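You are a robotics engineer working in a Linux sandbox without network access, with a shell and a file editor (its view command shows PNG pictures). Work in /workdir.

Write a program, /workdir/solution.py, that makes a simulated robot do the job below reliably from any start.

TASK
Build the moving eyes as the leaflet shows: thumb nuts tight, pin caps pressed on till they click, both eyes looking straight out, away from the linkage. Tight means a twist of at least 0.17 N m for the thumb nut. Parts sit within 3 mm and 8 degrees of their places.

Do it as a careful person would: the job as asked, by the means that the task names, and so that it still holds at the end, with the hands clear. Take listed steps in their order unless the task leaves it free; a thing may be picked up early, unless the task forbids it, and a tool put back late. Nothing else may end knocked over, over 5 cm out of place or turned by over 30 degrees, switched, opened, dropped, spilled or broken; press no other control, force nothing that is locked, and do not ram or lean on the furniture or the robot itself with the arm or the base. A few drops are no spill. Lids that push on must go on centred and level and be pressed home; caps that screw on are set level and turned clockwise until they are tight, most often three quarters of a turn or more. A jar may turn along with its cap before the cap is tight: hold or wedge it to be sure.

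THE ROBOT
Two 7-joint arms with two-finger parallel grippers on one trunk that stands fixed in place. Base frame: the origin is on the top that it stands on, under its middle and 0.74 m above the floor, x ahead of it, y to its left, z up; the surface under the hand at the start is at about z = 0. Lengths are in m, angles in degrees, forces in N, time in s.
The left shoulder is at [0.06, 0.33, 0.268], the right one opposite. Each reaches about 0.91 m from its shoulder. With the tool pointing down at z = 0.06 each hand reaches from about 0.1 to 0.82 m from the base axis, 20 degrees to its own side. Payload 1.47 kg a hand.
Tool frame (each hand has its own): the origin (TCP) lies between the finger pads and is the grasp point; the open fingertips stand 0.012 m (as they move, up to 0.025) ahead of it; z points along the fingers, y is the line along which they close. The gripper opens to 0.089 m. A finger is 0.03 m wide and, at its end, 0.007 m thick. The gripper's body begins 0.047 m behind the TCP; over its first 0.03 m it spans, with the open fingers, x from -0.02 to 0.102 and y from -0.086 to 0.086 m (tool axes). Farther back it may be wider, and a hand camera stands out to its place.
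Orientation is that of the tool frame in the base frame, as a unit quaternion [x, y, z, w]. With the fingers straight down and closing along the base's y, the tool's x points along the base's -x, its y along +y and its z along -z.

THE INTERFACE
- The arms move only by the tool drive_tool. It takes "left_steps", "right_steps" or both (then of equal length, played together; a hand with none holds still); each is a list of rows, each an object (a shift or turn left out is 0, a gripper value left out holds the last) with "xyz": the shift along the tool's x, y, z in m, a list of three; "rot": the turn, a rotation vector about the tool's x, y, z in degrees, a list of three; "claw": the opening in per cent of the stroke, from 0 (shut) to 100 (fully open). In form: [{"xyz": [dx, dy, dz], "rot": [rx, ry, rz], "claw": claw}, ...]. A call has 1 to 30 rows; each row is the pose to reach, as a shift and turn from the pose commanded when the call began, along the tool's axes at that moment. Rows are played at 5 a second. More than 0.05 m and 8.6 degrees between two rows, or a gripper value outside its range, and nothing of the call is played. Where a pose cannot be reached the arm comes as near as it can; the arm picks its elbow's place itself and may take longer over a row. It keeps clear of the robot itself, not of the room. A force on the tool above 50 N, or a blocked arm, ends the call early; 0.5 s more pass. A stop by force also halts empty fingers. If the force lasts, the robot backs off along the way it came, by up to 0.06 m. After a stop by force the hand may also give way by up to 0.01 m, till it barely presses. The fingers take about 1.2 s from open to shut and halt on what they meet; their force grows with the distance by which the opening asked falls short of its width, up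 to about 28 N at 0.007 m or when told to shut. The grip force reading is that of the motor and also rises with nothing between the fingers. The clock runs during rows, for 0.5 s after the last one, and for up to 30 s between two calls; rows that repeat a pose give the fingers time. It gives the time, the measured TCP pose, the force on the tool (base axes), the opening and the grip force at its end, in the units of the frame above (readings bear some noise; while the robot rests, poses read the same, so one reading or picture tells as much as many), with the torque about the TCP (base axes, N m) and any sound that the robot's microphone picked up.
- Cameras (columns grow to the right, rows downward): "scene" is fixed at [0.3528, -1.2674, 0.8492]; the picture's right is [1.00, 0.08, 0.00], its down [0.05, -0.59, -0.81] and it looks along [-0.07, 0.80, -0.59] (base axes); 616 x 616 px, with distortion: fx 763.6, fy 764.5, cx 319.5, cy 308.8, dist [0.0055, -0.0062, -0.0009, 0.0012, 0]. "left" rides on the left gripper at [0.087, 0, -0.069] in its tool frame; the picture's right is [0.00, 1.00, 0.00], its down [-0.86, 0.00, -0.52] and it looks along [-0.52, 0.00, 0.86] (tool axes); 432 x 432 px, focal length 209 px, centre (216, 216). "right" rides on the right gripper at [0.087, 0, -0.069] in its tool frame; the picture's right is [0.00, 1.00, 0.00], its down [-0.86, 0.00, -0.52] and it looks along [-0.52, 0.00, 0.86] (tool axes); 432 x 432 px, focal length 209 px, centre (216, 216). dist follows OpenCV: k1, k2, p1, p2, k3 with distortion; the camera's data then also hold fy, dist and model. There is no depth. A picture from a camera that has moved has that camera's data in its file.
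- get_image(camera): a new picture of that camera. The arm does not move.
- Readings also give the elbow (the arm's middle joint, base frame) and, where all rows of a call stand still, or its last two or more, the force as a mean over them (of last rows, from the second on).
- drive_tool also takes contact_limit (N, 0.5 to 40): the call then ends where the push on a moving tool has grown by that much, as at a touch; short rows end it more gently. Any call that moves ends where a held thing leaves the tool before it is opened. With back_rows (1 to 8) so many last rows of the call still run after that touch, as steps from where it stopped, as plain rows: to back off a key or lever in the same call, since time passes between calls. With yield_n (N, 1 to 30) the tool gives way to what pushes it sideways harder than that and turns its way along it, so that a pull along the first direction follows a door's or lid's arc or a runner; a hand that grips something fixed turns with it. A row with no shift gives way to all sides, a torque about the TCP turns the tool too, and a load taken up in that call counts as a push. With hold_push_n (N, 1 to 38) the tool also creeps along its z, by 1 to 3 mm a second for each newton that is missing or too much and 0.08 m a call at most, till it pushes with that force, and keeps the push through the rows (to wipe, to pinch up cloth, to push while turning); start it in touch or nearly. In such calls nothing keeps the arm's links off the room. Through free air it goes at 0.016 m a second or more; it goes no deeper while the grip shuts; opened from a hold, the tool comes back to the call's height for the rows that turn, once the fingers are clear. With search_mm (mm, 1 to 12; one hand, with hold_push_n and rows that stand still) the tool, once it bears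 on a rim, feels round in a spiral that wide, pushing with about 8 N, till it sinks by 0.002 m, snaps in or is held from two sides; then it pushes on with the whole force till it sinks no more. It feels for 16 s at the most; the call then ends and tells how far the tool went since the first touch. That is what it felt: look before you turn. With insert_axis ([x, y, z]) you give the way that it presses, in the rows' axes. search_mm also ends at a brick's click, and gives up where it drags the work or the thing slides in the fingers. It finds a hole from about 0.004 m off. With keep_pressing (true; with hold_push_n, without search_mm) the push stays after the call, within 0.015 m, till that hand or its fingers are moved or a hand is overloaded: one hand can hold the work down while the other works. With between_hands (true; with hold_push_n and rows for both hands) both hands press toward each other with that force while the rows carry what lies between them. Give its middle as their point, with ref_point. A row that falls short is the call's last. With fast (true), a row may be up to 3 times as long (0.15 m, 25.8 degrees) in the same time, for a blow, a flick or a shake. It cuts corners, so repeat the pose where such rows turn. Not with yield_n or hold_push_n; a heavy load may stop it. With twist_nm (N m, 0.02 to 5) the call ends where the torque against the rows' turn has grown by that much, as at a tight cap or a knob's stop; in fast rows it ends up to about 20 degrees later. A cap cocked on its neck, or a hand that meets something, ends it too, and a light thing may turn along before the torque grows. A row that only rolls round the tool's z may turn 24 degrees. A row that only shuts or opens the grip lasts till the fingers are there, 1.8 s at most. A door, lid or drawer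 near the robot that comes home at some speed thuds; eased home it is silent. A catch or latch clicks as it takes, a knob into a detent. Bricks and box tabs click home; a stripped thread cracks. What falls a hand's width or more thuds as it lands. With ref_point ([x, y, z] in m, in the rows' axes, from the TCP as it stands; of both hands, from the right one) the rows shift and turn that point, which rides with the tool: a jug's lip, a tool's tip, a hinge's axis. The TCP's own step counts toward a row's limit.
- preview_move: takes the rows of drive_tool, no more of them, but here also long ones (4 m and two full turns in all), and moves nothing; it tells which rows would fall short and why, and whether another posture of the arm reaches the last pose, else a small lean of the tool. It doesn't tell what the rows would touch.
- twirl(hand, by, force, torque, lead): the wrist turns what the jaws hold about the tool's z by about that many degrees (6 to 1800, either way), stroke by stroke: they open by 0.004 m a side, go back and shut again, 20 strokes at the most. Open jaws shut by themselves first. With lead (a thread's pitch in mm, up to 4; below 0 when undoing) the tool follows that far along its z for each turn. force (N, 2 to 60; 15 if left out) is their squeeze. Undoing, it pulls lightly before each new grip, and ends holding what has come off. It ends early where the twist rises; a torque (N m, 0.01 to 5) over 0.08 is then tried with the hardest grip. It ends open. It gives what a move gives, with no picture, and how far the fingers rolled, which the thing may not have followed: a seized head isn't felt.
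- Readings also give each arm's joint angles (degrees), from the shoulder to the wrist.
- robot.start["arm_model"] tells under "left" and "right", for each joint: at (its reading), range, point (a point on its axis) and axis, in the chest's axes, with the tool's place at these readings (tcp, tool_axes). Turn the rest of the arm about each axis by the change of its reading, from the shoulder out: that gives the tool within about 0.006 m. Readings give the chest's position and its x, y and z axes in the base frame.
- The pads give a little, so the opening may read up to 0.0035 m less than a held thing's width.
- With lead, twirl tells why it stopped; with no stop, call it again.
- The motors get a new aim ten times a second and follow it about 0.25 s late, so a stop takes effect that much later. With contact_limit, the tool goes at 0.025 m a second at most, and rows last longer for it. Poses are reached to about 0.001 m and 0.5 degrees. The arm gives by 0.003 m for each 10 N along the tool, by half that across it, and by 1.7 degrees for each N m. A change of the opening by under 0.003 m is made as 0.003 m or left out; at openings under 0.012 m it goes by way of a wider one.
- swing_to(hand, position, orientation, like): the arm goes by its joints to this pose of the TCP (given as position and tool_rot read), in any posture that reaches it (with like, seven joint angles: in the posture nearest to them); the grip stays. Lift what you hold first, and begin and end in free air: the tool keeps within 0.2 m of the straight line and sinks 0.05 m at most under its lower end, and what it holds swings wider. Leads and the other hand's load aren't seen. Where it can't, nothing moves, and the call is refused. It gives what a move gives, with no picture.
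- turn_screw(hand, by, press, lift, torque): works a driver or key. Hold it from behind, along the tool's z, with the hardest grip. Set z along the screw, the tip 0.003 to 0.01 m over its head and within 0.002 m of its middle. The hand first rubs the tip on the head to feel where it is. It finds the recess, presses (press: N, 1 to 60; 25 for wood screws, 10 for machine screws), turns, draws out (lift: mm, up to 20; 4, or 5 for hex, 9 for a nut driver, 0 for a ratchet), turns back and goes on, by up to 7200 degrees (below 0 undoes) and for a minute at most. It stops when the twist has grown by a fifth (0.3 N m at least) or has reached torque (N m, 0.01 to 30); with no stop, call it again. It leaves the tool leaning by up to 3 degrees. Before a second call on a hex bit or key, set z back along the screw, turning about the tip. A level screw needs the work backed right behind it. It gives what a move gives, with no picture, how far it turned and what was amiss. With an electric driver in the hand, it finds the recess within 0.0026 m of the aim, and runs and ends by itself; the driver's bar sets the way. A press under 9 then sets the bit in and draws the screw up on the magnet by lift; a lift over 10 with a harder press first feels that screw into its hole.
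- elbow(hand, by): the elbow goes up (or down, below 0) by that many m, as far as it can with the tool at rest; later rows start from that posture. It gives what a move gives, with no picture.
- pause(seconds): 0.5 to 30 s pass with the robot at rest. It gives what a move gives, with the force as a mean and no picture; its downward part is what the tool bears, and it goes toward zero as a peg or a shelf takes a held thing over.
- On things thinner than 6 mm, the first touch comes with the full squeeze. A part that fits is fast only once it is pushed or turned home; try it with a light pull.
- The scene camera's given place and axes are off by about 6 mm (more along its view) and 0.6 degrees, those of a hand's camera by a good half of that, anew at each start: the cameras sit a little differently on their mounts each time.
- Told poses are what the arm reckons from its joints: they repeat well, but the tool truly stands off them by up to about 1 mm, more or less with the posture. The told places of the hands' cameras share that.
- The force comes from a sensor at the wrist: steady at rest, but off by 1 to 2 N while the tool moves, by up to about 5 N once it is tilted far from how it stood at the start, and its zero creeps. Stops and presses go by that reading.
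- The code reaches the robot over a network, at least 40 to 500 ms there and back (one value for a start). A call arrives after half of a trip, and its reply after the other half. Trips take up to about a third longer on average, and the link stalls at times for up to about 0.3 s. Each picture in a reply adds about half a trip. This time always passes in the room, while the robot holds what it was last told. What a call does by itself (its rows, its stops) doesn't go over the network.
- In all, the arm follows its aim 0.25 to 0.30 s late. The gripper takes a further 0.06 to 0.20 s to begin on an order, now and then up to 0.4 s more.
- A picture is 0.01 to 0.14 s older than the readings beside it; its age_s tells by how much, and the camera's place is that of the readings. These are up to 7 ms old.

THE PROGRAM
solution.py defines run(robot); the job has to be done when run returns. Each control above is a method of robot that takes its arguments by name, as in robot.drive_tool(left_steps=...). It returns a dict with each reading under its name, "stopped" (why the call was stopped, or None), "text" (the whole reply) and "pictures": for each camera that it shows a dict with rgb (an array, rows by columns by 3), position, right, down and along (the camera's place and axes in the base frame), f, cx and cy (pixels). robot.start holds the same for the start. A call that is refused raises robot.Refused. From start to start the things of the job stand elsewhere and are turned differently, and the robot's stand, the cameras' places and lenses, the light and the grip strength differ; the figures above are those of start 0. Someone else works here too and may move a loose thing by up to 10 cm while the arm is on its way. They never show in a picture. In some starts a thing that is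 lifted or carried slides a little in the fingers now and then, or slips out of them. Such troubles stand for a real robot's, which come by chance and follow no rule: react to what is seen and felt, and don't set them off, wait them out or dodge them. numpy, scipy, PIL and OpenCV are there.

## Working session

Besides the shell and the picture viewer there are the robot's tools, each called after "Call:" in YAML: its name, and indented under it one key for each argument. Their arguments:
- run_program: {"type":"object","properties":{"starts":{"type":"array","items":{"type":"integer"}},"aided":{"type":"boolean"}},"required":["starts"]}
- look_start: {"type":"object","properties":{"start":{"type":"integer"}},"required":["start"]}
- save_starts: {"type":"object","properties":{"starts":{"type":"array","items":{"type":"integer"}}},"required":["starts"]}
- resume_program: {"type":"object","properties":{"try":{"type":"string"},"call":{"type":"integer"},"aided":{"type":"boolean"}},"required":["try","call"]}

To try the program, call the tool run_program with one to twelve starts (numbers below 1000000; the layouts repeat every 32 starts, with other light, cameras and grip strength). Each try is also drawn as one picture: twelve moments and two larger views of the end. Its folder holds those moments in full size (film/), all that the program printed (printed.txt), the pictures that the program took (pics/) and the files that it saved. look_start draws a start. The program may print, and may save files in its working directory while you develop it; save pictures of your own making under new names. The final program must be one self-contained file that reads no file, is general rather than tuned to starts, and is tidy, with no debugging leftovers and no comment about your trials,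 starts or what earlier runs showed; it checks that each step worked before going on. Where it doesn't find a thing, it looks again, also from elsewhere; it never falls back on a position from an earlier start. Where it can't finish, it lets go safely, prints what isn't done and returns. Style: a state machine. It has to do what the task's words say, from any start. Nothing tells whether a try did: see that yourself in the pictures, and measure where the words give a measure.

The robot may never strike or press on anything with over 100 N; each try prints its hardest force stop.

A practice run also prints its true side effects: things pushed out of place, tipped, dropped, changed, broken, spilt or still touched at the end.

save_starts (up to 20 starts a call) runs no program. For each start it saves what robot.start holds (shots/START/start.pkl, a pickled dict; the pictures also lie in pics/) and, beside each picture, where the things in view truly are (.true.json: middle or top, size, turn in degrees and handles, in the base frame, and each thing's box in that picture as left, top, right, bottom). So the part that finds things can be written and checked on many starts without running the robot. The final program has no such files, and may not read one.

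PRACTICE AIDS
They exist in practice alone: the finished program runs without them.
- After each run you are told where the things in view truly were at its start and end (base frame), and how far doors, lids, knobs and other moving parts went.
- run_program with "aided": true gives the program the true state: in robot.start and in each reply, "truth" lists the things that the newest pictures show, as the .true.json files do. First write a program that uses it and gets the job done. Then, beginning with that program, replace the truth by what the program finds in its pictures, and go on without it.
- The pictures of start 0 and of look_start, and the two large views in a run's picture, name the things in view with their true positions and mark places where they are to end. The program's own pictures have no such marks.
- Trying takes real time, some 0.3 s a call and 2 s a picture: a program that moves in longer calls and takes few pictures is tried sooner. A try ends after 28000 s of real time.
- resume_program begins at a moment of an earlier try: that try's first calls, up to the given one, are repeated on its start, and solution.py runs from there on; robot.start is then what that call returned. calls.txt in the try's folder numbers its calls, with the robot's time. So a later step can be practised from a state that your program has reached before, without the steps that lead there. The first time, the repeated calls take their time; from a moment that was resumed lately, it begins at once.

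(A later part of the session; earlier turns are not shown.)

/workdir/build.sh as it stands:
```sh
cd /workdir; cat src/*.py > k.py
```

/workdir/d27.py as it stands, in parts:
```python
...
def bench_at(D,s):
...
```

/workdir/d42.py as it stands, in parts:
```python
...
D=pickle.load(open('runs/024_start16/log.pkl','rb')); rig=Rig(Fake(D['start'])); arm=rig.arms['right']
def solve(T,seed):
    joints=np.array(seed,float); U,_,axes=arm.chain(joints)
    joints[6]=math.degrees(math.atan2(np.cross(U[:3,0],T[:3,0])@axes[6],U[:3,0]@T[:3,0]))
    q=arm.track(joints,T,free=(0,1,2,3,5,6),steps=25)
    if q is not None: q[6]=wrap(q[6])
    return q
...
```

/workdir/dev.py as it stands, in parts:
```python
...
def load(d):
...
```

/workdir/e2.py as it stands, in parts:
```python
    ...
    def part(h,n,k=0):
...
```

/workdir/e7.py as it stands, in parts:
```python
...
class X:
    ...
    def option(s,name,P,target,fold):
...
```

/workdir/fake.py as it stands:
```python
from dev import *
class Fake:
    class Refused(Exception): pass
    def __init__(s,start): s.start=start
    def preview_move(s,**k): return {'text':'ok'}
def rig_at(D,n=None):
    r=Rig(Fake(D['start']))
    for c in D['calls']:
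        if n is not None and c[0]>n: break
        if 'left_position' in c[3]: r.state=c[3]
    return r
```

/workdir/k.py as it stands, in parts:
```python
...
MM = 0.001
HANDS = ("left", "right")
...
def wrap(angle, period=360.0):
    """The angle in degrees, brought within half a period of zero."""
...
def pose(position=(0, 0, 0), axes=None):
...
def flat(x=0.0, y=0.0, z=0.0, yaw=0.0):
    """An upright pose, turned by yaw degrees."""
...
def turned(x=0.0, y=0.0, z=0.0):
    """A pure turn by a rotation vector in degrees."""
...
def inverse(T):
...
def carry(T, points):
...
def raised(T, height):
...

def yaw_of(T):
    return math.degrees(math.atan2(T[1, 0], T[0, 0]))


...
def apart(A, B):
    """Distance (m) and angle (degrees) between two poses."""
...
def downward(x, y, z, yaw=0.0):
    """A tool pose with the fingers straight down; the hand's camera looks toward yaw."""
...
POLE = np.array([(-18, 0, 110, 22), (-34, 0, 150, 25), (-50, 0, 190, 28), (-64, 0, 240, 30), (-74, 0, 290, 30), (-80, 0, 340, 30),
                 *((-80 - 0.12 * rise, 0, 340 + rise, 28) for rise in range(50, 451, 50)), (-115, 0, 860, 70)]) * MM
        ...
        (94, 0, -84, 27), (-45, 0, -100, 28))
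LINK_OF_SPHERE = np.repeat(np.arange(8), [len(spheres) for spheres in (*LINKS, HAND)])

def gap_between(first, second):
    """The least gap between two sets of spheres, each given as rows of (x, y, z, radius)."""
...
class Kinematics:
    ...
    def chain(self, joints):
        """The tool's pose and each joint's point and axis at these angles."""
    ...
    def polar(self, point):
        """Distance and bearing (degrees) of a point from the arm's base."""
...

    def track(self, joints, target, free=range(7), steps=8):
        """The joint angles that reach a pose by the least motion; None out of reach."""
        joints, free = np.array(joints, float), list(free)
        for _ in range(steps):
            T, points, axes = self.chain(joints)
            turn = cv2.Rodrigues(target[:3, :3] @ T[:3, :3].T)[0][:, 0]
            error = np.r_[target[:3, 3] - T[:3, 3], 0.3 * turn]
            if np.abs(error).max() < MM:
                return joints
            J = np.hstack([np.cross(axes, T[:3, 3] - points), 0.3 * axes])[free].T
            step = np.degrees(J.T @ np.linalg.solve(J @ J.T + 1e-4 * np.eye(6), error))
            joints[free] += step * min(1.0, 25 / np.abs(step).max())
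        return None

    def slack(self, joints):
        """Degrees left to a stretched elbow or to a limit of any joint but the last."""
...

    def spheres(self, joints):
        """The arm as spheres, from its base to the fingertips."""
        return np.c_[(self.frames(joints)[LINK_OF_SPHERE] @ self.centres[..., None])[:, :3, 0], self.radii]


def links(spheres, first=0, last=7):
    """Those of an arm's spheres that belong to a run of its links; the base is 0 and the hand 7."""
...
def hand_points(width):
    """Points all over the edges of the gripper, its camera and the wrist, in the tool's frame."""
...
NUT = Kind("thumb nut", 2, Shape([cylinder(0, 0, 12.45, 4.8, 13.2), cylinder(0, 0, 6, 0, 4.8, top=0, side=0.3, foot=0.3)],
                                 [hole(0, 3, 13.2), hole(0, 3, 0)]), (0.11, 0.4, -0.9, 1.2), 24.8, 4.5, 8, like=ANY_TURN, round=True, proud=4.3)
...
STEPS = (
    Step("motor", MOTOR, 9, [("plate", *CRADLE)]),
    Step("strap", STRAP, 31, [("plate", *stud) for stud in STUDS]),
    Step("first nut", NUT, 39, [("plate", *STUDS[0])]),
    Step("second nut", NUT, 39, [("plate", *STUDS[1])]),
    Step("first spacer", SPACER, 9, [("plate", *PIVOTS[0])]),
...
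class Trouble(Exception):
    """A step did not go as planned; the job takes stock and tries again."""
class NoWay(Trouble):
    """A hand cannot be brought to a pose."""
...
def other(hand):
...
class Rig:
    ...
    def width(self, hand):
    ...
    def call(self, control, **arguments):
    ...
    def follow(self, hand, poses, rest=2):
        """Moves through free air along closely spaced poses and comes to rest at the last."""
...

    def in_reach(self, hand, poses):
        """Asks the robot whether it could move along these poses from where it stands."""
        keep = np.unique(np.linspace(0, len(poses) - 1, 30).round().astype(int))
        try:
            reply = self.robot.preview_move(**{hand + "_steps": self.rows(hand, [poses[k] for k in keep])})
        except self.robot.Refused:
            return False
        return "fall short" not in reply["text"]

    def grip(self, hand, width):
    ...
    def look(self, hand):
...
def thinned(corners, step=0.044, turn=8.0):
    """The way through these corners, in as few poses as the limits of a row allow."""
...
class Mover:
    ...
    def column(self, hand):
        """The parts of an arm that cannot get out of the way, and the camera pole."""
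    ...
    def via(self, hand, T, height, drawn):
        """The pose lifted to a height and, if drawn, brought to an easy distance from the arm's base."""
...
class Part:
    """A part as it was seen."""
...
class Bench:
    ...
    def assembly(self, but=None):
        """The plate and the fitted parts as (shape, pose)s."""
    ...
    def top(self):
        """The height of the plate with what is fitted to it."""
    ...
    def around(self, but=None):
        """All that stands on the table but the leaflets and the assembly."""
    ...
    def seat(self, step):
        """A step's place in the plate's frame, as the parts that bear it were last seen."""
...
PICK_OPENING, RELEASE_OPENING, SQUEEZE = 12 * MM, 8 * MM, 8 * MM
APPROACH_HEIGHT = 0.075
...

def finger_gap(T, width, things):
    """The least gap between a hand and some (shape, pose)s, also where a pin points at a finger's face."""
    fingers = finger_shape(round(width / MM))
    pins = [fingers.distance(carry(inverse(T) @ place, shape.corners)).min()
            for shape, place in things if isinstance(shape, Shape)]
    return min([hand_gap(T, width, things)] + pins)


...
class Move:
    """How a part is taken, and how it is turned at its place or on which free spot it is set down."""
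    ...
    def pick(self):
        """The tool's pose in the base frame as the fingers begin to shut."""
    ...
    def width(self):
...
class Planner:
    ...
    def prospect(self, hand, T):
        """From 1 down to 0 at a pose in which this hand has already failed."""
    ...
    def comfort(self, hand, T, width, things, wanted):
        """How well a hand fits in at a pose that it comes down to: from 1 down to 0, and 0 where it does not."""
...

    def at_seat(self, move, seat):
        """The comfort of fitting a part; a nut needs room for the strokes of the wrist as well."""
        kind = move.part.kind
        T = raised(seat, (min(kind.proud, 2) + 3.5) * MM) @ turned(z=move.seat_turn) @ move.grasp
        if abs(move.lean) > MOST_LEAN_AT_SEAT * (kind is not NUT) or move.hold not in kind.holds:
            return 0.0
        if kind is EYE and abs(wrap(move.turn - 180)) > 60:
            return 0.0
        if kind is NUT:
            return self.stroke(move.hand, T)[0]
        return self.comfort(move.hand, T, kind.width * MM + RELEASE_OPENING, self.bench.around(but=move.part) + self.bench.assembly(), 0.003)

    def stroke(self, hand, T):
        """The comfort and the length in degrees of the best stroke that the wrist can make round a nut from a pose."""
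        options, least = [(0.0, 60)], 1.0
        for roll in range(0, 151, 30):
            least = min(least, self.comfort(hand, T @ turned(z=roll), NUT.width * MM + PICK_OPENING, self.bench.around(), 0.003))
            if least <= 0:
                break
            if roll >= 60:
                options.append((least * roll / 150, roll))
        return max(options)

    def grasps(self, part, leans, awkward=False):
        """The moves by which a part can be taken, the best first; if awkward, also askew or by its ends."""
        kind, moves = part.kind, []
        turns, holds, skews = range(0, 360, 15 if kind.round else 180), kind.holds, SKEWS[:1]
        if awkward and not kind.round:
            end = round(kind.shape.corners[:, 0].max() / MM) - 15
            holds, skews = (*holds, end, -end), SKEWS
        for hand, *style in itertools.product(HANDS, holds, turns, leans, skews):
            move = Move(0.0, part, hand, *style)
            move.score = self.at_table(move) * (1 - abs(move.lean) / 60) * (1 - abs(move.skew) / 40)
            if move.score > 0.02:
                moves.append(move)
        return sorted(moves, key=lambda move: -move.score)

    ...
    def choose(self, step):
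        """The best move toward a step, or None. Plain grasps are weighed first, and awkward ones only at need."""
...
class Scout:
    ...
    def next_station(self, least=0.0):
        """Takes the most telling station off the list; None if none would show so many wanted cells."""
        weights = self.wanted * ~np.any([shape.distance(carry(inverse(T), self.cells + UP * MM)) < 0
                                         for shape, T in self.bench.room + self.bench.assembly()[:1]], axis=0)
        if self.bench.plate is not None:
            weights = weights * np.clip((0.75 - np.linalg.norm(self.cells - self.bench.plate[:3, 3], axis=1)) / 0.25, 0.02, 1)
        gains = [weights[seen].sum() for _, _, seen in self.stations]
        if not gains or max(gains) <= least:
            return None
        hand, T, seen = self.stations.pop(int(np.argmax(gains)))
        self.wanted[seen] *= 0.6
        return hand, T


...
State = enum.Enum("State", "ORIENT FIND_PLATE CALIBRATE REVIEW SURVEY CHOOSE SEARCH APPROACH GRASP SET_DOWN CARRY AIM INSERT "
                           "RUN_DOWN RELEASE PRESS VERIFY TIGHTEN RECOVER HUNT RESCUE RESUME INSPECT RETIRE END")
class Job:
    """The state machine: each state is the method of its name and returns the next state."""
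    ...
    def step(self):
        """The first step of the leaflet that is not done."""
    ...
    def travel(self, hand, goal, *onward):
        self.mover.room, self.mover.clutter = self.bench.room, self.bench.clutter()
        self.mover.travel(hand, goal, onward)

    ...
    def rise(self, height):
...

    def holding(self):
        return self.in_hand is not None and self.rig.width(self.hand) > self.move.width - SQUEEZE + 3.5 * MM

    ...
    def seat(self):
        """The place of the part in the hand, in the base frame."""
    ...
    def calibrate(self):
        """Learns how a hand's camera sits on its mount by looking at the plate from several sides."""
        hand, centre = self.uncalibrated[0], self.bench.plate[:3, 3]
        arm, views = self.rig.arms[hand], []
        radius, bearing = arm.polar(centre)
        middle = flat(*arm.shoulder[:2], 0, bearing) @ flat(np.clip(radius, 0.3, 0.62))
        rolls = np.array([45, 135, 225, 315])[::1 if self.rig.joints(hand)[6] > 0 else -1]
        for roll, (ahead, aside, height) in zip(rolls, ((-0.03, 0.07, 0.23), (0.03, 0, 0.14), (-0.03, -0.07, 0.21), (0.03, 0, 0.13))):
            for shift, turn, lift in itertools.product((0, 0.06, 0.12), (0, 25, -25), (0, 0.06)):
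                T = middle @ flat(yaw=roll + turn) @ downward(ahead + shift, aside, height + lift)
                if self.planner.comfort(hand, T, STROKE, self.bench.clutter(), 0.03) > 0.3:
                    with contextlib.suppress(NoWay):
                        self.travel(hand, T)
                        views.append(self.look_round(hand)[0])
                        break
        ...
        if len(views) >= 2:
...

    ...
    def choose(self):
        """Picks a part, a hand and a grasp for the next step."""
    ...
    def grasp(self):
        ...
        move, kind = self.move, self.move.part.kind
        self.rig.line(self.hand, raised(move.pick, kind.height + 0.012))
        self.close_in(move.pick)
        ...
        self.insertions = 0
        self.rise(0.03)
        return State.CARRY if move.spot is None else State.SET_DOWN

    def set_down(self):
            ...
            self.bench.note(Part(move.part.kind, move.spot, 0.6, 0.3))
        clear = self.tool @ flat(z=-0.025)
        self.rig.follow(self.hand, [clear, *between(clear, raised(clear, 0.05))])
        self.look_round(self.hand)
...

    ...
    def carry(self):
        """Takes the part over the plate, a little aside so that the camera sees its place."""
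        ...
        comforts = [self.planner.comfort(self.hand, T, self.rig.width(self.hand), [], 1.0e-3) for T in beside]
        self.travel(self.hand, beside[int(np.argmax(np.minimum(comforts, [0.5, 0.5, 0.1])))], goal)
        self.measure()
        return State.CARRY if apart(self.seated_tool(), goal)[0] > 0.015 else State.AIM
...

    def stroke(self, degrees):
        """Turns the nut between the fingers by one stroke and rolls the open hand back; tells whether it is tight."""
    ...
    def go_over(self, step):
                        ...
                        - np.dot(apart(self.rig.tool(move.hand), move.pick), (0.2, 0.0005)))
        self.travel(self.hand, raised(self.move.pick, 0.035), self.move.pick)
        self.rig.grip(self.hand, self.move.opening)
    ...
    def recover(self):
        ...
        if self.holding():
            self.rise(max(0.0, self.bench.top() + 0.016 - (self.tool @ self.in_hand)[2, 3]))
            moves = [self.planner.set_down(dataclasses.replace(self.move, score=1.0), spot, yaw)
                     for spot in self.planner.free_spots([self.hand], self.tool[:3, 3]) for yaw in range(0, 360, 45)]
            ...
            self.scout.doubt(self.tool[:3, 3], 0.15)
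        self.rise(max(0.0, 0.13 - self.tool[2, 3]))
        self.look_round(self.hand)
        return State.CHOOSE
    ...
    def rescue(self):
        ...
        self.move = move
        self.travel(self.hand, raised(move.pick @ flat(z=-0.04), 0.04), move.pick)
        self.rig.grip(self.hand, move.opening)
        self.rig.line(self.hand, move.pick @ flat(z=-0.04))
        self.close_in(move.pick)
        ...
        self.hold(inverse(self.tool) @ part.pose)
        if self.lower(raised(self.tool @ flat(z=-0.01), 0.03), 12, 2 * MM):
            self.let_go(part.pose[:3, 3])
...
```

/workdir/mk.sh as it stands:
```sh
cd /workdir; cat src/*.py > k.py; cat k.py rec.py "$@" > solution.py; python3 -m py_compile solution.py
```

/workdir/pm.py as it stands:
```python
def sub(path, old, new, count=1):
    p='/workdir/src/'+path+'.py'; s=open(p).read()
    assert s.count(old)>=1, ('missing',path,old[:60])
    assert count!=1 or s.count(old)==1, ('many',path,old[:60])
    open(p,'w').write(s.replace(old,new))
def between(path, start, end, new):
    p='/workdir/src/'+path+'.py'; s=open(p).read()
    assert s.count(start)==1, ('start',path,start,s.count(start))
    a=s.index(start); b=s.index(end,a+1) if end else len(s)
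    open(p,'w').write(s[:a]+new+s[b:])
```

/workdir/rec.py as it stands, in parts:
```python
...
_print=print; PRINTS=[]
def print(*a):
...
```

```bash
cd /workdir; cat > src/h_motion.py <<'E'


# ---------------------------------------------------------------- free-air motion

PARKED = np.array([95.0, -25, 0, 70, 0, 135, 90])       # folded high, with the shoulder's bulge toward the back
LAST_JOINT_ROOM = 12
VIA_HEIGHTS = (0.0, 0.1, 0.13, 0.17, 0.24, 0.33)


def gap_to(points, things):
    """The least gap between points and some (shape, pose)s, up to 5 cm."""
    gap = 0.05
    low, high = points.min(0) - gap, points.max(0) + gap
    for shape, place in things:
        corners = carry(place, shape.corners)
        if (corners.max(0) > low).all() and (corners.min(0) < high).all():
            near = points[points[:, 2] < corners[:, 2].max() + gap]
            gap = min(gap, shape.distance(carry(inverse(place), near)).min(initial=1.0))
    return gap


def hand_gap(T, width, things):
    return gap_to(carry(T, hand_points(round(width / MM))), things)


def arm_gaps(spheres, rival, room):
    """How far an arm keeps from itself and a rival set of spheres, and how far its limbs keep from the room."""
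    limbs = links(spheres, 2, 6)
    return (min(gap_between(links(spheres, last=2), links(spheres, first=6)), gap_between(spheres, rival)),
            min((shape.distance(carry(inverse(place), limbs[:, :3])) - limbs[:, 3]).min() for shape, place in room))


class Passage:
    """Judges an arm's postures on the way between two; near an end that is tight itself, it may pass as tightly."""
    MARGINS = np.array([8, 20, 30, 22, 15, 30]) * MM

    def __init__(self, mover, hand, ends):
        self.arm, self.room, self.clutter = mover.rig.arms[hand], mover.room, mover.clutter
        self.points = np.vstack([hand_points(round(mover.rig.width(hand) / MM)), mover.loads[hand]])
        self.rival = np.vstack([POLE, mover.rig.spheres(other(hand))])
        self.ends = np.array([self.arm.chain(joints)[0][:3, 3] for joints in ends])
        gaps = np.array([self.gaps(joints) for joints in ends])
        self.least = gaps - 0.3 * abs(gaps) - MM

    def gaps(self, joints):
        """What is left to the joints' limits (a millimetre for each degree), for the arm, and for the hand with its load."""
        points = carry(self.arm.chain(joints)[0], self.points)
        return np.array([min(self.arm.slack(joints), self.arm.roll_left(joints)) * MM,
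                         *arm_gaps(self.arm.spheres(joints), self.rival, self.room),
                         gap_to(points, self.room), gap_to(points, self.clutter), points[:, 2].min()])

    def admits(self, joints):
        away = np.linalg.norm(self.ends - self.arm.chain(joints)[0][:3, 3], axis=1)
        return (self.gaps(joints) >= np.minimum(self.MARGINS, (self.least + 0.03 * away[:, None]).min(0))).all()

    def along(self, joints, poses):
        """The postures from this one along some poses, as far as they are admitted."""
        course = [joints]
        for T in poses:
            joints = self.arm.track(joints, T)
            if joints is None or not self.admits(joints):
                break
            course.append(joints)
        return course

    def through(self, stations):
        """Whether the arm can swing from each of these postures to the next."""
        for a, b in zip(stations, stations[1:]):
            count = math.ceil(max(abs(b - a)[:4].sum() / 4, abs(b - a)[4:].sum() / 12))
            order = sorted(range(1, count + 1), key=lambda k: -(k & -k))
            if not all(self.admits(a + (b - a) * k / count) for k in order):
                return False
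        return True


class Mover:
    """Plans and drives ways that keep a hand, its load and its arm off what stands around. The idle arm is parked."""

    def __init__(self, rig):
        self.rig = rig
        self.room = []
        self.clutter = []
        self.loads = {hand: np.zeros((0, 3)) for hand in HANDS}
        self.rivals = {hand: np.vstack([POLE, rig.arms[other(hand)].spheres(PARKED)]) for hand in HANDS}

    def ease_from(self, hand, joints, poses):
        """How easily an arm goes from a posture through some poses: from 1 down to 0, and 0 where it cannot."""
        arm, least = self.rig.arms[hand], 1.0
        for T in poses:
            joints = None if joints is None or least <= 0 else arm.track(joints, T, steps=15)
            if joints is None:
                return 0.0
            robot, room = arm_gaps(arm.spheres(joints), self.rivals[hand], self.room)
            least = min(least, arm.slack(joints) / 20, (arm.roll_left(joints) - LAST_JOINT_ROOM) / 25,
                        (robot - 3 * MM) / 0.035, (room - 8 * MM) / 0.035)
        return max(least, 0.0)

    def posture(self, hand, *poses):
        """How easily an arm goes through some poses, and in which posture it begins."""
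        arm, best = self.rig.arms[hand], (0.0, None)
        for wrist in (0, *TURNED_WRISTS * (arm.polar(poses[-1][:3, 3])[0] < 0.3)):
            worth = 0.6 if wrist else 1.0
            if best[0] < worth:
                joints = arm.solve(poses[0], wrist)
                best = max(best, (worth * self.ease_from(hand, joints, poses), joints), key=lambda option: option[0])
        return best

    def ease(self, hand, *poses):
        return self.posture(hand, *poses)[0]

    def ways(self, arm, passage, start, target):
        """Yields the postures to swing through, from one over the start to one over the target; low and direct ways first."""
        columns = []
        for joints in (start, target):
            T = arm.chain(joints)[0]
            columns.append(passage.along(joints, [raised(T, lift) for lift in np.arange(0.02, 0.345 - T[2, 3], 0.02)]))
        for height in VIA_HEIGHTS:
            ends = [next((joints for joints in column if arm.chain(joints)[0][2, 3] > height - 0.01), column[-1]) for column in columns]
            turns = np.array([(arm.bearing(arm.chain(joints)[0]), joints[6]) for joints in ends])
            yield ends
            stations = [arm.upright(radius, height) for radius in (0.42, 0.3, 0.52) if height] + [PARKED] * (height == VIA_HEIGHTS[-1])
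            for station, stops in itertools.product(stations, ([turns.mean(0)], turns[:1], turns[1:], turns)):
                yield [ends[0], *(np.r_[bearing, station[1:6], roll] for bearing, roll in stops), ends[1]]

    def swing(self, hand, target):
        """Lifts the hand as far as is needed and swings it to a posture, or over it; tells whether there is a way."""
        arm, tool = self.rig.arms[hand], self.rig.tool(hand)
        start = self.present(hand)
        passage = Passage(self, hand, (start, target))
        way = next(filter(passage.through, self.ways(arm, passage, start, target)), None)
        if way is None:
            return False
        if way[0] is not start:
            self.rig.line(hand, raised(tool, arm.chain(way[0])[0][2, 3] - tool[2, 3]), rest=0)
        for joints in way[1:]:
            self.rig.swing(hand, joints)
        return True

    def present(self, hand):
        """The arm's posture, made to agree with the told pose of its tool."""
        joints = self.rig.arms[hand].track(self.rig.joints(hand), self.rig.tool(hand))
        return self.rig.joints(hand) if joints is None else joints

    def park(self, hand):
        if abs(self.rig.joints(hand) - PARKED).max() > 15:
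            self.swing(hand, PARKED)

    def is_near(self, hand, poses, target, ease):
        """Whether a straight move brings the arm to the first of some poses in a posture that is about as good as the target."""
        distance, angle = apart(self.rig.tool(hand), poses[0])
        if distance > 0.15 or angle > 100:
            return False
        start, line = self.present(hand), between(self.rig.tool(hand), poses[0])
        course = Passage(self, hand, (start, target)).along(start, line)
        return len(course) > len(line) and abs(course[-1] - target)[:6].max() < 25 and self.ease_from(hand, course[-1], poses) > 0.7 * ease

    def travel(self, hand, goal, *onward):
        """Takes the hand through free air to a pose from which it can go onward."""
        ease, target = self.posture(hand, goal, *onward)
        if ease:
            self.park(other(hand))
            if self.is_near(hand, [goal, *onward], target, ease) or self.swing(hand, target):
                line = between(self.rig.tool(hand), goal)
                if self.rig.in_reach(hand, [*line, *onward]):
                    self.rig.follow(hand, line)
                    return
        raise NoWay(hand, [goal, *onward][:2][-1])
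E
python3 - <<'E'
from pm import *
between('b_arm','    def solve','    def track','''    def bearing(self, T):
        """The angle of the first joint that faces the wrist at a tool pose."""
        return self.polar(carry(T, (0, 0, -0.25)))[1] * self.sense

    def solve(self, target, wrist=0):
        """Joint angles for a tool pose, with the elbow upright or the wrist turned over by so much; None out of reach."""
        if np.linalg.norm(carry(target, (0, 0, -0.25)) - self.shoulder) > 0.73:
            return None
        joints = np.array([90, -15 * np.sign(wrist), -90, 135, wrist, -50, 0] if wrist else [0, 15, 0, 115, 0, 50, 0], float)
        joints[0] += self.bearing(target)
        T, _, axes = self.chain(joints)
        joints[6] = math.degrees(math.atan2(np.cross(T[:3, 0], target[:3, 0]) @ axes[6], T[:3, 0] @ target[:3, 0]))
        joints = self.track(joints, target, free=(0, 1, 2 if wrist else 4, 3, 5, 6), steps=25)
        if joints is not None:
            joints[6] = wrap(joints[6])
        return joints

    def upright(self, radius, height):
        """The posture with the fingers straight down, so far ahead of the base and so high."""
        return self.solve(flat(*self.shoulder[:2]) @ downward(radius, 0, height, 180))

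''')
sub('b_arm','''    def spheres(self, joints):''','''    def roll_left(self, joints):
        return self.limits[6, 1] - abs(joints[6])

    def spheres(self, joints):''')
sub('b_arm','''LINK_OF_SPHERE = ''','''TURNED_WRISTS = (155, -155)     # angles of the fifth joint at which the hand gets closer to its own base
LINK_OF_SPHERE = ''')
sub('g_rig','''    def in_reach(''','''    def swing(self, hand, joints):
        """Moves by the joints to a posture, in stretches so short that the robot has no cause for a detour."""
        start = self.joints(hand)
        count = max(1, math.ceil(abs(joints - start)[:6].max() / 50))
        for k in range(1, count + 1):
            like = start + (joints - start) * k / count
            T = self.arms[hand].chain(like)[0]
            stopped = self.call("swing_to", hand=hand, position=T[:3, 3].tolist(), like=like.tolist(),
                                orientation=Rotation.from_matrix(T[:3, :3]).as_quat().tolist())["stopped"] or ""
            if "left the tool" in stopped:
                raise Trouble(f"the part slipped out of the {hand} hand")
            if stopped or abs(self.joints(hand) - like).max() > 25:
                raise NoWay(hand, self.arms[hand].chain(joints)[0])

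    def in_reach(''')
sub('a_base','''def yaw_of(T):''','''def backed(T, distance):
    """A tool pose drawn back along the fingers."""
    return T @ flat(z=-distance)


def yaw_of(T):''')
E
grep -n "thinned\|\.via(\|\.column(\|arm_gap\|hand_gap(.*load\|\.stroke(\|comfort(\|APPROACH_HEIGHT" src/*.py | cut -c1-200
```

```text
src/h_motion.py:26:def arm_gaps(spheres, rival, room):
src/h_motion.py:49:                         *arm_gaps(self.arm.spheres(joints), self.rival, self.room),
src/h_motion.py:93:            robot, room = arm_gaps(arm.spheres(joints), self.rivals[hand], self.room)
src/l_plan.py:6:APPROACH_HEIGHT = 0.075
src/l_plan.py:72:    def comfort(self, hand, T, width, things, wanted):
src/l_plan.py:74:        above = raised(T, APPROACH_HEIGHT)
src/l_plan.py:88:        return self.comfort(move.hand, move.pick, move.opening, self.bench.around(but=move.part) + self.bench.assembly(), 0.01)
src/l_plan.py:99:            return self.stroke(move.hand, T)[0]
src/l_plan.py:100:        return self.comfort(move.hand, T, kind.width * MM + RELEASE_OPENING, self.bench.around(but=move.part) + self.bench.assembly(), 0.003)
src/l_plan.py:106:            least = min(least, self.comfort(hand, T @ turned(z=roll), NUT.width * MM + PICK_OPENING, self.bench.around(), 0.003))
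src/l_plan.py:172:        comfort = self.comfort(move.hand, place @ move.grasp, move.opening, self.bench.around(but=move.part) + self.bench.assembly(), 0.01)
src/l_plan.py:244:                spheres = np.vstack([self.mover.column(other(hand)), links(arm.spheres(arm.solve(T)), last=4)])
src/la_rescue.py:110:            move = dataclasses.replace(option, hand=hand, score=min(room, planner.comfort(hand, option.pick, option.opening, [], MM)))
src/m_job.py:234:                if self.planner.comfort(hand, T, STROKE, self.bench.clutter(), 0.03) > 0.3:
src/m_job.py:310:        self.travel(self.hand, raised(move.pick, APPROACH_HEIGHT), move.pick)
src/m_job.py:376:        comforts = [self.planner.comfort(self.hand, T, self.rig.width(self.hand), [], 1.0e-3) for T in beside]
src/m_job.py:384:        self.rig.follow(self.hand, thinned([self.tool, raised(hover, self.tool[2, 3] - hover[2, 3]), hover], 0.02))
src/m_job.py:431:        length, gap = self.planner.stroke(self.hand, self.tool)[1], NUT.proud
src/m_job.py:434:            if self.stroke(degrees):
src/m_job.py:517:        length = self.planner.stroke(self.hand, self.tool)[1]
src/m_job.py:518:        if not any(self.stroke(length) for _ in range(1800 // length)):
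src/m_job.py:628:                self.rise(APPROACH_HEIGHT)
src/m_job.py:631:                self.travel(hand, self.mover.via(hand, self.rig.tool(hand), 0.25, True))
```

```bash
cd /workdir; python3 - <<'E'
from pm import *
between('h_motion','    def park(','    def is_near','''    def parked(self, hand):
        return abs(self.rig.joints(hand) - PARKED).max() < 15

    def park(self, hand):
        if not self.parked(hand):
            self.swing(hand, PARKED)

''')
between('l_plan','    def comfort(','    def at_seat','''    def comfort(self, hand, T, width, things, wanted, above=None):
        """How well a hand fits in at a pose that it comes down to: from 1 down to 0, and 0 where it does not."""
        above = raised(T, APPROACH) if above is None else above
        checks = (lambda: (carry(T, hand_points(round(width / MM)))[:, 2].min() + 0.3 * MM) / MM,
                  lambda: self.mover.ease(hand, above, T), lambda: (hand_gap(T, width, self.bench.room) - MM) / 0.02,
                  lambda: (finger_gap(T, width, things) - 0.5 * MM) / wanted,
                  lambda: (min(hand_gap(U, width, self.bench.room) for U in between(T, above, 0.04)) - MM) / 0.02)
        least = 1.0
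        for check in checks:
            least = min(least, check())
            if least <= 0:
                return 0.0
        return least * self.prospect(hand, T)

    def at_table(self, move):
        """The comfort of taking a part where it lies."""
        things = self.bench.around(but=move.part) + self.bench.assembly()
        return self.comfort(move.hand, move.pick, move.opening, things, 0.01, backed(move.pick, APPROACH))

''')
between('l_plan','    def stroke(','    def grasps','''    def stroke(self, hand, T, joints=None):
        """The comfort and the length in degrees of the best stroke round a nut from a pose, in any posture or in the given one."""
        options, room = [(0.0, 60)], 1.0
        for length in range(0, 151, 30):
            poses = rolled(T, length)
            room = min(room, self.comfort(hand, poses[-1], NUT.width * MM + PICK_OPENING, self.bench.around(), 0.003))
            ease = self.mover.ease(hand, raised(T, APPROACH), *poses) if joints is None else self.mover.ease_from(hand, joints, poses)
            if min(room, ease) <= 0:
                break
            if length >= 60:
                options.append((min(room, ease) * length / 150, length))
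        return max(options)

    def work(self, hand, T, kind):
        """The poses that the hand goes through as it fits a part at a pose."""
        return rolled(T, self.stroke(hand, T)[1] if kind is NUT else 0)

''')
sub('l_plan','APPROACH_HEIGHT = 0.075','APPROACH = 0.075')
sub('l_plan','''def finger_gap(''','''def rolled(T, degrees):
    """Tool poses from T on, rolled by up to so many degrees."""
    return [T @ turned(z=roll) for roll in range(0, degrees + 1, 30)]


def finger_gap(''')
sub('l_plan','''spheres = np.vstack([self.mover.column(other(hand)), links(arm.spheres(arm.solve(T)), last=4)])''','''spheres = np.vstack([self.mover.rivals[hand], links(arm.spheres(self.mover.posture(hand, T)[1]), last=4)])''')
sub('l_plan','''        if not gains or max(gains) <= least:
            return None
        hand, T, seen = self.stations.pop(int(np.argmax(gains)))''','''        if not gains or max(gains) <= least:
            return None
        worths = [(gain > least) * gain * (0.4 if self.mover.parked(hand) else 1) for gain, (hand, _, _) in zip(gains, self.stations)]
        hand, T, seen = self.stations.pop(int(np.argmax(worths)))''')
sub('la_rescue','''            move = dataclasses.replace(option, hand=hand, score=min(room, planner.comfort(hand, option.pick, option.opening, [], MM)))''','''            comfort = planner.comfort(hand, option.pick, option.opening, [], MM, backed(option.pick, APPROACH))
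            move = dataclasses.replace(option, hand=hand, score=min(room, comfort))''')
f='m_job'
sub(f,'self.mover.travel(hand, goal, onward)','self.mover.travel(hand, goal, *onward)')
sub(f,'self.travel(self.hand, raised(move.pick, APPROACH_HEIGHT), move.pick)','self.travel(self.hand, backed(move.pick, APPROACH), move.pick)')
sub(f,'self.rig.line(self.hand, raised(move.pick, kind.height + 0.012))','self.rig.line(self.hand, backed(move.pick, (kind.height + 0.012) / -move.pick[2, 2]))')
sub(f,'''        self.rise(0.03)
        return State.CARRY if''','''        self.back_off(APPROACH)
        return State.CARRY if''')
sub(f,'''    def holding(self):''','''    def back_off(self, distance):
        self.rig.line(self.hand, backed(self.tool, distance), 0.025, rest=0)

    def holding(self):''')
sub(f,'''        clear = self.tool @ flat(z=-0.025)
        self.rig.follow(self.hand, [clear, *between(clear, raised(clear, 0.05))])''','''        clear = backed(self.tool, 0.025)
        self.rig.follow(self.hand, [clear, *between(clear, raised(clear, 0.05))])''')
sub(f,'''[0.5, 0.5, 0.1])))], goal)''','''[0.5, 0.5, 0.1])))],
                    *self.planner.work(self.hand, goal, self.step.kind))''')
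sub(f,'''        self.rig.follow(self.hand, thinned([self.tool, raised(hover, self.tool[2, 3] - hover[2, 3]), hover], 0.02))''','''        over = raised(hover, self.tool[2, 3] - hover[2, 3])
        self.rig.follow(self.hand, between(self.tool, over, 0.02) + between(over, hover, 0.02))''')
sub(f,'length, gap = self.planner.stroke(self.hand, self.tool)[1], NUT.proud','length, gap = self.stroke_length(), NUT.proud')
sub(f,'length = self.planner.stroke(self.hand, self.tool)[1]','length = self.stroke_length()')
sub(f,'''    def stroke(self, degrees):''','''    def stroke_length(self):
        return self.planner.stroke(self.hand, self.tool, self.rig.joints(self.hand))[1]

    def stroke(self, degrees):''')
sub(f,'self.travel(self.hand, raised(self.move.pick, 0.035), self.move.pick)','self.travel(self.hand, raised(self.move.pick, 0.035), *self.planner.work(self.hand, self.move.pick, step.kind))')
sub(f,'''        self.travel(self.hand, raised(move.pick @ flat(z=-0.04), 0.04), move.pick)
        self.rig.grip(self.hand, move.opening)
        self.rig.line(self.hand, move.pick @ flat(z=-0.04))''','''        self.travel(self.hand, backed(move.pick, APPROACH), move.pick)
        self.rig.grip(self.hand, move.opening)
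        self.rig.line(self.hand, backed(move.pick, 0.04))''')
sub(f,'raised(self.tool @ flat(z=-0.01), 0.03)','raised(backed(self.tool, 0.01), 0.03)')
sub(f,'''        self.rise(max(0.0, 0.13 - self.tool[2, 3]))
        self.look_round''','''        if self.tool[2, 3] < 0.11:
            with contextlib.suppress(NoWay):
                self.back_off(min(0.13 - self.tool[2, 3], APPROACH))
        self.look_round''')
sub(f,'''            self.rise(max(0.0, self.bench.top() + 0.016 - (self.tool @ self.in_hand)[2, 3]))
''','''            with contextlib.suppress(NoWay):
                self.rise(max(0.0, self.bench.top() + 0.016 - (self.tool @ self.in_hand)[2, 3]))
''')
sub(f,'''                self.rise(APPROACH_HEIGHT)
        for hand in HANDS if self.bench else ():
            with contextlib.suppress(Trouble):
                self.travel(hand, self.mover.via(hand, self.rig.tool(hand), 0.25, True))''','''                self.back_off(APPROACH)
        for hand in HANDS if self.bench else ():
            with contextlib.suppress(Trouble):
                self.mover.park(hand)''')
E
sh build.sh; cat > d43.py <<'E'
from d27 import *
import sys
def latest(n):
    for r in sorted(glob.glob(f'runs/0[2-9]?_start{n}')+glob.glob(f'runs/018_start{n}'),reverse=True):
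        if glob.glob(r+'/log.pkl'):
            D=pickle.load(open(r+'/log.pkl','rb')); ev=[e for e in D['events'] if e['tag']=='0:choose']
            if ev and 'clear' in D['extra']: return r,D,ev[0]['snap']
def d(m): return m and (m.hand[0],m.lean,m.skew,m.hold,round(float(m.score),2),m.part.pose[:2,3].round(2).tolist(),m.spot is not None and m.spot[:2,3].round(2).tolist())
if __name__=='__main__':
  for n in sys.argv[1].split(','):
    r,D,s=latest(n); b,mv,pl=bench_at(D,s); out=[]; t0=time.time()
    for st in STEPS:
        m=pl.choose(st)
        if not m or m.score<0.25 or m.skew: out.append((st.name,d(m) or [p.pose[:2,3].round(3).tolist() for p in b.loose if p.kind is st.kind]))
        b.fitted[st.name]=Part(st.kind,b.seat(st))
        if m: b.loose.remove(m.part)
    print(r[5:],round(time.time()-t0),*out,sep='\n   ',flush=True)
E
(timeout 560 python3 d43.py 5,15,16 > tmp/o1.txt 2>&1 &) ; timeout 560 python3 d43.py 20,22,3,8; sleep 1; cat tmp/o1.txt
```

```text
024_start20
   8
024_start22
   10
   ('first spacer', ('l', -22, 0, 0, 0.02, [0.13, -0.28], False))
   ('second spacer', [[0.074, 0.008]])
021_start3
   6
   ('second lever', ('l', -22, 0, -8, 0.16, [0.35, 0.24], False))
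021_start8
   10
024_start5
   6
   ('link', [[0.765, -0.146]])
024_start15
   14
024_start16
   10
   ("crank's cap", ('l', -22, 0, 0, 0.17, [0.36, 0.21], False))
```

```bash
cd /workdir; cat > d44.py <<'E'
from d43 import *
def why(b,mv,m):
    h,T,w=m.hand,m.pick,m.opening; a=mv.rig.arms[h]; up=backed(T,APPROACH); things=b.around(but=m.part)+b.assembly()
    g=min((round(finger_gap(T,w,[t])*1000,1),i) for i,t in enumerate(things)); q=a.solve(T)
    vals=dict(table=carry(T,hand_points(round(w/MM)))[:,2].min()*1e3,room=hand_gap(T,w,b.room)*1e3,path=min(hand_gap(U,w,b.room) for U in between(T,up,0.04))*1e3,thing=g[0],
       robot=-99,wall=-99,slack=-99,roll=-99)
    if q is not None:
        vals['robot'],vals['wall']=np.array(arm_gaps(a.spheres(q),mv.rivals[h],b.room))*1e3; vals['slack']=a.slack(q); vals['roll']=a.roll_left(q)-12
    return min(v+8*(k=='table') for k,v in vals.items()),f"{h[0]} hold {m.hold} turn {m.turn} lean {m.lean} skew {m.skew} "+' '.join(f'{k} {v:.0f}' for k,v in vals.items())+f' #{g[1]} ease {mv.ease(h,up,T):.2f}'
if __name__=='__main__':
  for spec in sys.argv[1:]:
    n,x,y=spec.split(','); r,D,s=latest(n); b,mv,pl=bench_at(D,s); p=min(b.loose,key=lambda p:np.linalg.norm(p.pose[:2,3]-[float(x),float(y)])); k=p.kind
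    print(r,k.name,p.pose[:2,3],round(yaw_of(p.pose)),'uv',carry(inverse(b.floor),p.pose[:3,3])[:2],round(wrap(yaw_of(p.pose)-yaw_of(b.floor),180)),[(round(s.corners[:,0].min(),3),round(s.corners[:,0].max(),3)) for s,_ in b.room[:-2]])
    end=round(k.shape.corners[:,0].max()/MM)-15
    res=[why(b,mv,Move(0,p,h,hold,t,l,sk)) for h in HANDS for hold in ((0,) if k.round else (*k.holds,end,-end)) for t in range(0,360,15 if k.round else 180) for l in (0,12,-12,22,-22,33,-33,45,-45) for sk in ((0,) if k.round else (0,20,-20,35,-35))]
    for v,t in sorted(res,reverse=True)[:7]: print('  ',t)
E
python3 d44.py 22,0.074,0.008 22,0.13,-0.28 5,0.765,-0.146 3,0.35,0.24 16,0.36,0.21
```

```text
runs/024_start22 spacer [0.074 0.008] 91 uv [ 0.047 -0.278] -44 [(np.float64(-1.503), np.float64(-0.209)), (np.float64(0.137), np.float64(0.559)), (np.float64(0.737), np.float64(1.235)), (np.float64(1.385), np.float64(1.499))]
   r hold 0 turn 270 lean 45 skew 0 table 2 room 2 path 16 thing 13 robot 54 wall 97 slack 41 roll 8 #3 ease 0.36
   l hold 0 turn 270 lean 45 skew 0 table 2 room 2 path 16 thing 13 robot 55 wall 94 slack 37 roll 7 #3 ease 0.31
   r hold 0 turn 90 lean -33 skew 0 table 2 room 1 path 11 thing 2 robot 67 wall 91 slack 35 roll 130 #3 ease 1.00
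   r hold 0 turn 270 lean 33 skew 0 table 2 room 1 path 11 thing 32 robot 27 wall 91 slack 35 roll 16 #2 ease 0.67
   l hold 0 turn 90 lean -33 skew 0 table 2 room 1 path 11 thing 2 robot 67 wall 91 slack 32 roll 130 #3 ease 1.00
   l hold 0 turn 270 lean 33 skew 0 table 2 room 1 path 11 thing 32 robot 27 wall 91 slack 32 roll 16 #2 ease 0.65
   r hold 0 turn 90 lean -22 skew 0 table 2 room 1 path 4 thing 18 robot 45 wall 113 slack 31 roll 118 #3 ease 1.00
runs/024_start22 spacer [ 0.135 -0.282] 8 uv [ 0.295 -0.44 ] 54 [(np.float64(-1.503), np.float64(-0.209)), (np.float64(0.137), np.float64(0.559)), (np.float64(0.737), np.float64(1.235)), (np.float64(1.385), np.float64(1.499))]
   l hold 0 turn 30 lean 45 skew 0 table 2 room 50 path 50 thing 9 robot 7 wall 93 slack 77 roll 37 #1 ease 0.11
   l hold 0 turn 45 lean 45 skew 0 table 2 room 50 path 50 thing 9 robot 7 wall 63 slack 71 roll 36 #1 ease 0.10
   l hold 0 turn 15 lean 45 skew 0 table 2 room 50 path 50 thing 12 robot 7 wall 121 slack 69 roll 36 #1 ease 0.10
   l hold 0 turn 0 lean 45 skew 0 table 2 room 50 path 50 thing 14 robot 7 wall 144 slack 55 roll 34 #1 ease 0.10
   l hold 0 turn 60 lean 45 skew 0 table 2 room 50 path 50 thing 15 robot 6 wall 68 slack 68 roll 32 #1 ease 0.10
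   l hold 0 turn 345 lean 45 skew 0 table 2 room 50 path 50 thing 14 robot 6 wall 166 slack 36 roll 32 #1 ease 0.10
   l hold 0 turn 75 lean 45 skew 0 table 2 room 50 path 50 thing 18 robot 6 wall 58 slack 41 roll 19 #1 ease 0.10
runs/024_start5 link [ 0.765 -0.146] 173 uv [0.655 0.097] 37 [(np.float64(-1.503), np.float64(-0.173)), (np.float64(0.165), np.float64(0.587)), (np.float64(0.745), np.float64(1.195)), (np.float64(1.225), np.float64(1.499))]
   r hold -32 turn 180 lean -33 skew 35 table 3 room 3 path 3 thing 49 robot 196 wall 76 slack 57 roll 25 #17 ease 1.00
   r hold -32 turn 0 lean 33 skew 35 table 3 room 3 path 3 thing 49 robot 196 wall 76 slack 57 roll 121 #17 ease 1.00
   r hold -32 turn 0 lean 45 skew 35 table 3 room 7 path 0 thing 46 robot 196 wall 71 slack 56 roll 70 #17 ease 1.00
   r hold -20 turn 180 lean -12 skew 35 table 4 room 6 path 4 thing 50 robot 197 wall 26 slack 32 roll 0 #0 ease 0.00
   r hold -32 turn 180 lean -45 skew 35 table -8 room 7 path 0 thing 46 robot 196 wall 71 slack 56 roll 76 #17 ease 1.00
   r hold -32 turn 180 lean -22 skew 35 table 4 room -0 path 4 thing 50 robot 197 wall 51 slack 45 roll 6 #0 ease 0.25
   r hold -20 turn 180 lean -22 skew 35 table 4 room 5 path -2 thing 50 robot 197 wall 57 slack 50 roll 7 #0 ease 0.26
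runs/021_start3 eye lever [0.346 0.237] -10 uv [0.074 0.075] 35 [(np.float64(-1.503), np.float64(-0.213)), (np.float64(0.137), np.float64(0.547)), (np.float64(0.741), np.float64(1.011)), (np.float64(1.025), np.float64(1.227)), (np.float64(1.257), np.float64(1.499))]
   r hold -17 turn 0 lean 0 skew -35 table 5 room 19 path 19 thing 40 robot 127 wall 25 slack 62 roll 93 #5 ease 0.50
   r hold -8 turn 0 lean -12 skew -35 table 4 room 29 path 37 thing 43 robot 124 wall 61 slack 54 roll 103 #5 ease 1.00
   r hold -17 turn 0 lean -12 skew -35 table 4 room 37 path 44 thing 40 robot 115 wall 64 slack 54 roll 104 #5 ease 1.00
   r hold 17 turn 0 lean -22 skew -35 table 4 room 25 path 25 thing 50 robot 116 wall 45 slack 44 roll 107 #0 ease 1.00
   r hold -8 turn 0 lean -22 skew -35 table 4 room 39 path 39 thing 41 robot 95 wall 55 slack 46 roll 109 #5 ease 1.00
   r hold -17 turn 180 lean 22 skew 35 table 4 room 15 path 29 thing 50 robot 111 wall 93 slack 78 roll 91 #0 ease 1.00
   r hold -17 turn 0 lean -22 skew 35 table 4 room 15 path 29 thing 32 robot 111 wall 93 slack 77 roll 55 #5 ease 1.00
runs/024_start16 pin cap [0.359 0.208] 53 uv [0.109 0.068] -82 [(np.float64(-1.503), np.float64(-0.205)), (np.float64(0.141), np.float64(0.563)), (np.float64(0.741), np.float64(1.171))]
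   r hold 0 turn 255 lean -22 skew 0 table 3 room 6 path 20 thing 37 robot 128 wall 53 slack 51 roll 112 #13 ease 1.00
   l hold 0 turn 255 lean -22 skew 0 table 3 room 6 path 20 thing 37 robot 129 wall 54 slack 18 roll 92 #13 ease 0.31
   r hold 0 turn 270 lean -22 skew 0 table 3 room 6 path 20 thing 39 robot 120 wall 69 slack 59 roll 102 #13 ease 1.00
   l hold 0 turn 270 lean -22 skew 0 table 3 room 6 path 20 thing 39 robot 123 wall 73 slack 22 roll 95 #13 ease 0.09
   r hold 0 turn 255 lean -33 skew 0 table 1 room 6 path 26 thing 34 robot 88 wall 47 slack 39 roll 116 #13 ease 1.00
   l hold 0 turn 255 lean -33 skew 0 table 1 room 6 path 26 thing 34 robot 105 wall 49 slack 18 roll 127 #13 ease 0.10
   r hold 0 turn 270 lean -33 skew 0 table 1 room 5 path 26 thing 32 robot 81 wall 63 slack 53 roll 109 #13 ease 1.00
```

```bash
cd /workdir; cat > e11.py <<'E'

import re as _re
def _probe(j,h,centre,bearing,z,roll,lean,r0,out,tag):
    rig=j.rig; P=[]
    for k in range(27):
        F=flat(*centre,0,bearing)@flat(r0-0.005*k,0,z)@turned(y=lean)@downward(0,0,0.025,roll); P.append(F)
    pre=between(rig.tool(h),raised(P[0],0.06),2,120)[-2:]
    rows=rig.rows(h,pre+P); t=rig.robot.preview_move(**{h+'_steps':rows})['text']
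    out.append(dict(tag=tag,h=h,args=(bearing,z,roll,lean),P=pre+P,text=t,q={x:rig.joints(x) for x in HANDS},w=rig.width(h)))
def _probes(j):
    rig=j.rig; out=[]; R=(0.06,-0.33)
    for bearing in (35,90):
        for roll in (180,90,270):
            try: j.travel('left',flat(*R,0,bearing)@downward(0.22,0,0.13,roll))
            except NoWay as e: _print(e); continue
            for w in (0.03,0.089)[:1+(roll==90)]:
                rig.grip('left',w)
                for z,lean in ((0.008,0),(0.05,0),(0.008,12),(0.008,22),(0.01,45)): _probe(j,'left',R,bearing,z,roll,lean,0.19 if lean<20 else 0.17,out,'other')
    rig.grip('left',0.03)
    for bearing in (0,-45,-80):
        for roll in (180,90):
            try: j.travel('left',flat(0,0,0,bearing)@downward(0.19,0,0.13,roll))
            except NoWay as e: _print(e); continue
            for z,lean in ((0.008,0),(0.008,12),(0.008,22),(0.01,33),(0.01,45)): _probe(j,'left',(0,0),bearing,z,roll,lean,0.17,out,'pole')
    rig.grip('right',0.03)
    for bearing,roll in ((-10,180),(30,90),(30,180)):
        T=flat(*R,0,bearing)@downward(0.19,0,0.14,roll)
        try: j.travel('right',T)
        except NoWay as e: _print(e); continue
        _print(np.round(rig.joints('right')),np.round(j.mover.posture('right',T)[1])); rig.look('left')
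        for z,lean in ((0.008,0),(0.05,0),(0.008,12),(0.008,22)): _probe(j,'right',R,bearing,z,roll,lean,0.19,out,'own')
    _pickle.dump(out,open('probes.pkl','wb'))
def _choose(self):
    _probes(self); return State.RETIRE
Job.choose=_choose
E
sh mk.sh e11.py
```

```text
(no output)
```

Call:
run_program:
  starts: [22]
  aided: true

```text
start 22: the program ran to its end; ended at 355 s after 414 calls; force stops 0; side effects: none; picture: runs/027_start22/film.png
truly, at the start (base frame, m): eye drive plate middle [0.327, -0.132, 0.024], turned -48.0 degrees; white spacer middle [0.136, -0.282, 0.009], turned -145.0 degrees; blue eye lever middle [0.158, -0.064, 0.013], turned 137.0 degrees; eyeball middle [0.204, -0.289, 0.017], turned -32.0 degrees; blue eye lever middle [0.372, 0.016, 0.013], turned 102.0 degrees; eyeball middle [0.183, 0.04, 0.017], turned 16.0 degrees; gear motor middle [0.615, -0.302, 0.017], turned -148.0 degrees; motor strap middle [0.384, -0.31, 0.004], turned 45.0 degrees; orange crank wheel middle [0.455, -0.431, 0.014], turned -78.0 degrees; red tie bar middle [0.159, 0.152, 0.012], turned -57.0 degrees; green link middle [0.688, -0.219, 0.004], turned 161.0 degrees; thumb nut middle [0.461, -0.048, 0.007], turned -125.0 degrees; thumb nut middle [0.545, -0.21, 0.007], turned -165.0 degrees; pin cap middle [0.288, 0.061, 0.007], turned -137.0 degrees; pin cap middle [0.512, -0.112, 0.007], turned -14.0 degrees; pin cap middle [0.236, -0.223, 0.007], turned 128.0 degrees
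truly, at the end (base frame, m): eye drive plate middle [0.327, -0.132, 0.024], turned -48.0 degrees; white spacer middle [0.136, -0.282, 0.009], turned -145.0 degrees; blue eye lever middle [0.158, -0.064, 0.013], turned 137.0 degrees; eyeball middle [0.204, -0.289, 0.017], turned -32.0 degrees; white spacer middle [0.075, 0.007, 0.009], turned 54.0 degrees; blue eye lever middle [0.372, 0.016, 0.013], turned 102.0 degrees; eyeball middle [0.183, 0.04, 0.017], turned 16.0 degrees; gear motor middle [0.615, -0.302, 0.017], turned -148.0 degrees; motor strap middle [0.384, -0.31, 0.004], turned 45.0 degrees; orange crank wheel middle [0.455, -0.431, 0.014], turned -78.0 degrees; red tie bar middle [0.159, 0.152, 0.012], turned -57.0 degrees; green link middle [0.688, -0.219, 0.004], turned 161.0 degrees; thumb nut middle [0.461, -0.048, 0.007], turned -125.0 degrees; thumb nut middle [0.545, -0.21, 0.007], turned -165.0 degrees; pin cap middle [0.218, -0.011, 0.007], turned -166.0 degrees; pin cap middle [0.288, 0.061, 0.007], turned -137.0 degrees
the left hand has no way to [ 0.24  -0.204  0.13 ]
the left hand has no way to [ 0.06 -0.11  0.13]
the left hand has no way to [ 0.033 -0.187  0.13 ]
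motor, choose: swing_to was refused: it found no way there; nothing moved
the left hand has no way to [ 0.24  -0.204  0.13 ]
the left hand has no way to [ 0.06 -0.11  0.13]
the left hand has no way to [ 0.033 -0.187  0.13 ]
motor, choose: swing_to was refused: it found no way there; nothing moved
the left hand has no way to [ 0.24  -0.204  0.13 ]
the left hand has no way to [ 0.06 -0.11  0.13]
the left hand has no way to [ 0.033 -0.187  0.13 ]
[ 103.   32. -132.  153. -150.  -54.  138.] [ 110.   28. -136.  152. -155.  -52.  145.]
[ 89. -28. -44. 152. 155. -52. -56.] [ 90. -28. -44. 152. 155. -52. -55.]
[ 141.   33. -130.  153. -150.  -55.  137.] [ 150.   28. -136.  152. -155.  -52.  145.]
Not done: motor, strap, first nut, second nut, first spacer, second spacer, first lever, second lever, crank, tie bar, link, first lever's cap, second
real 339s robot 355s calls 412 pics 25
```

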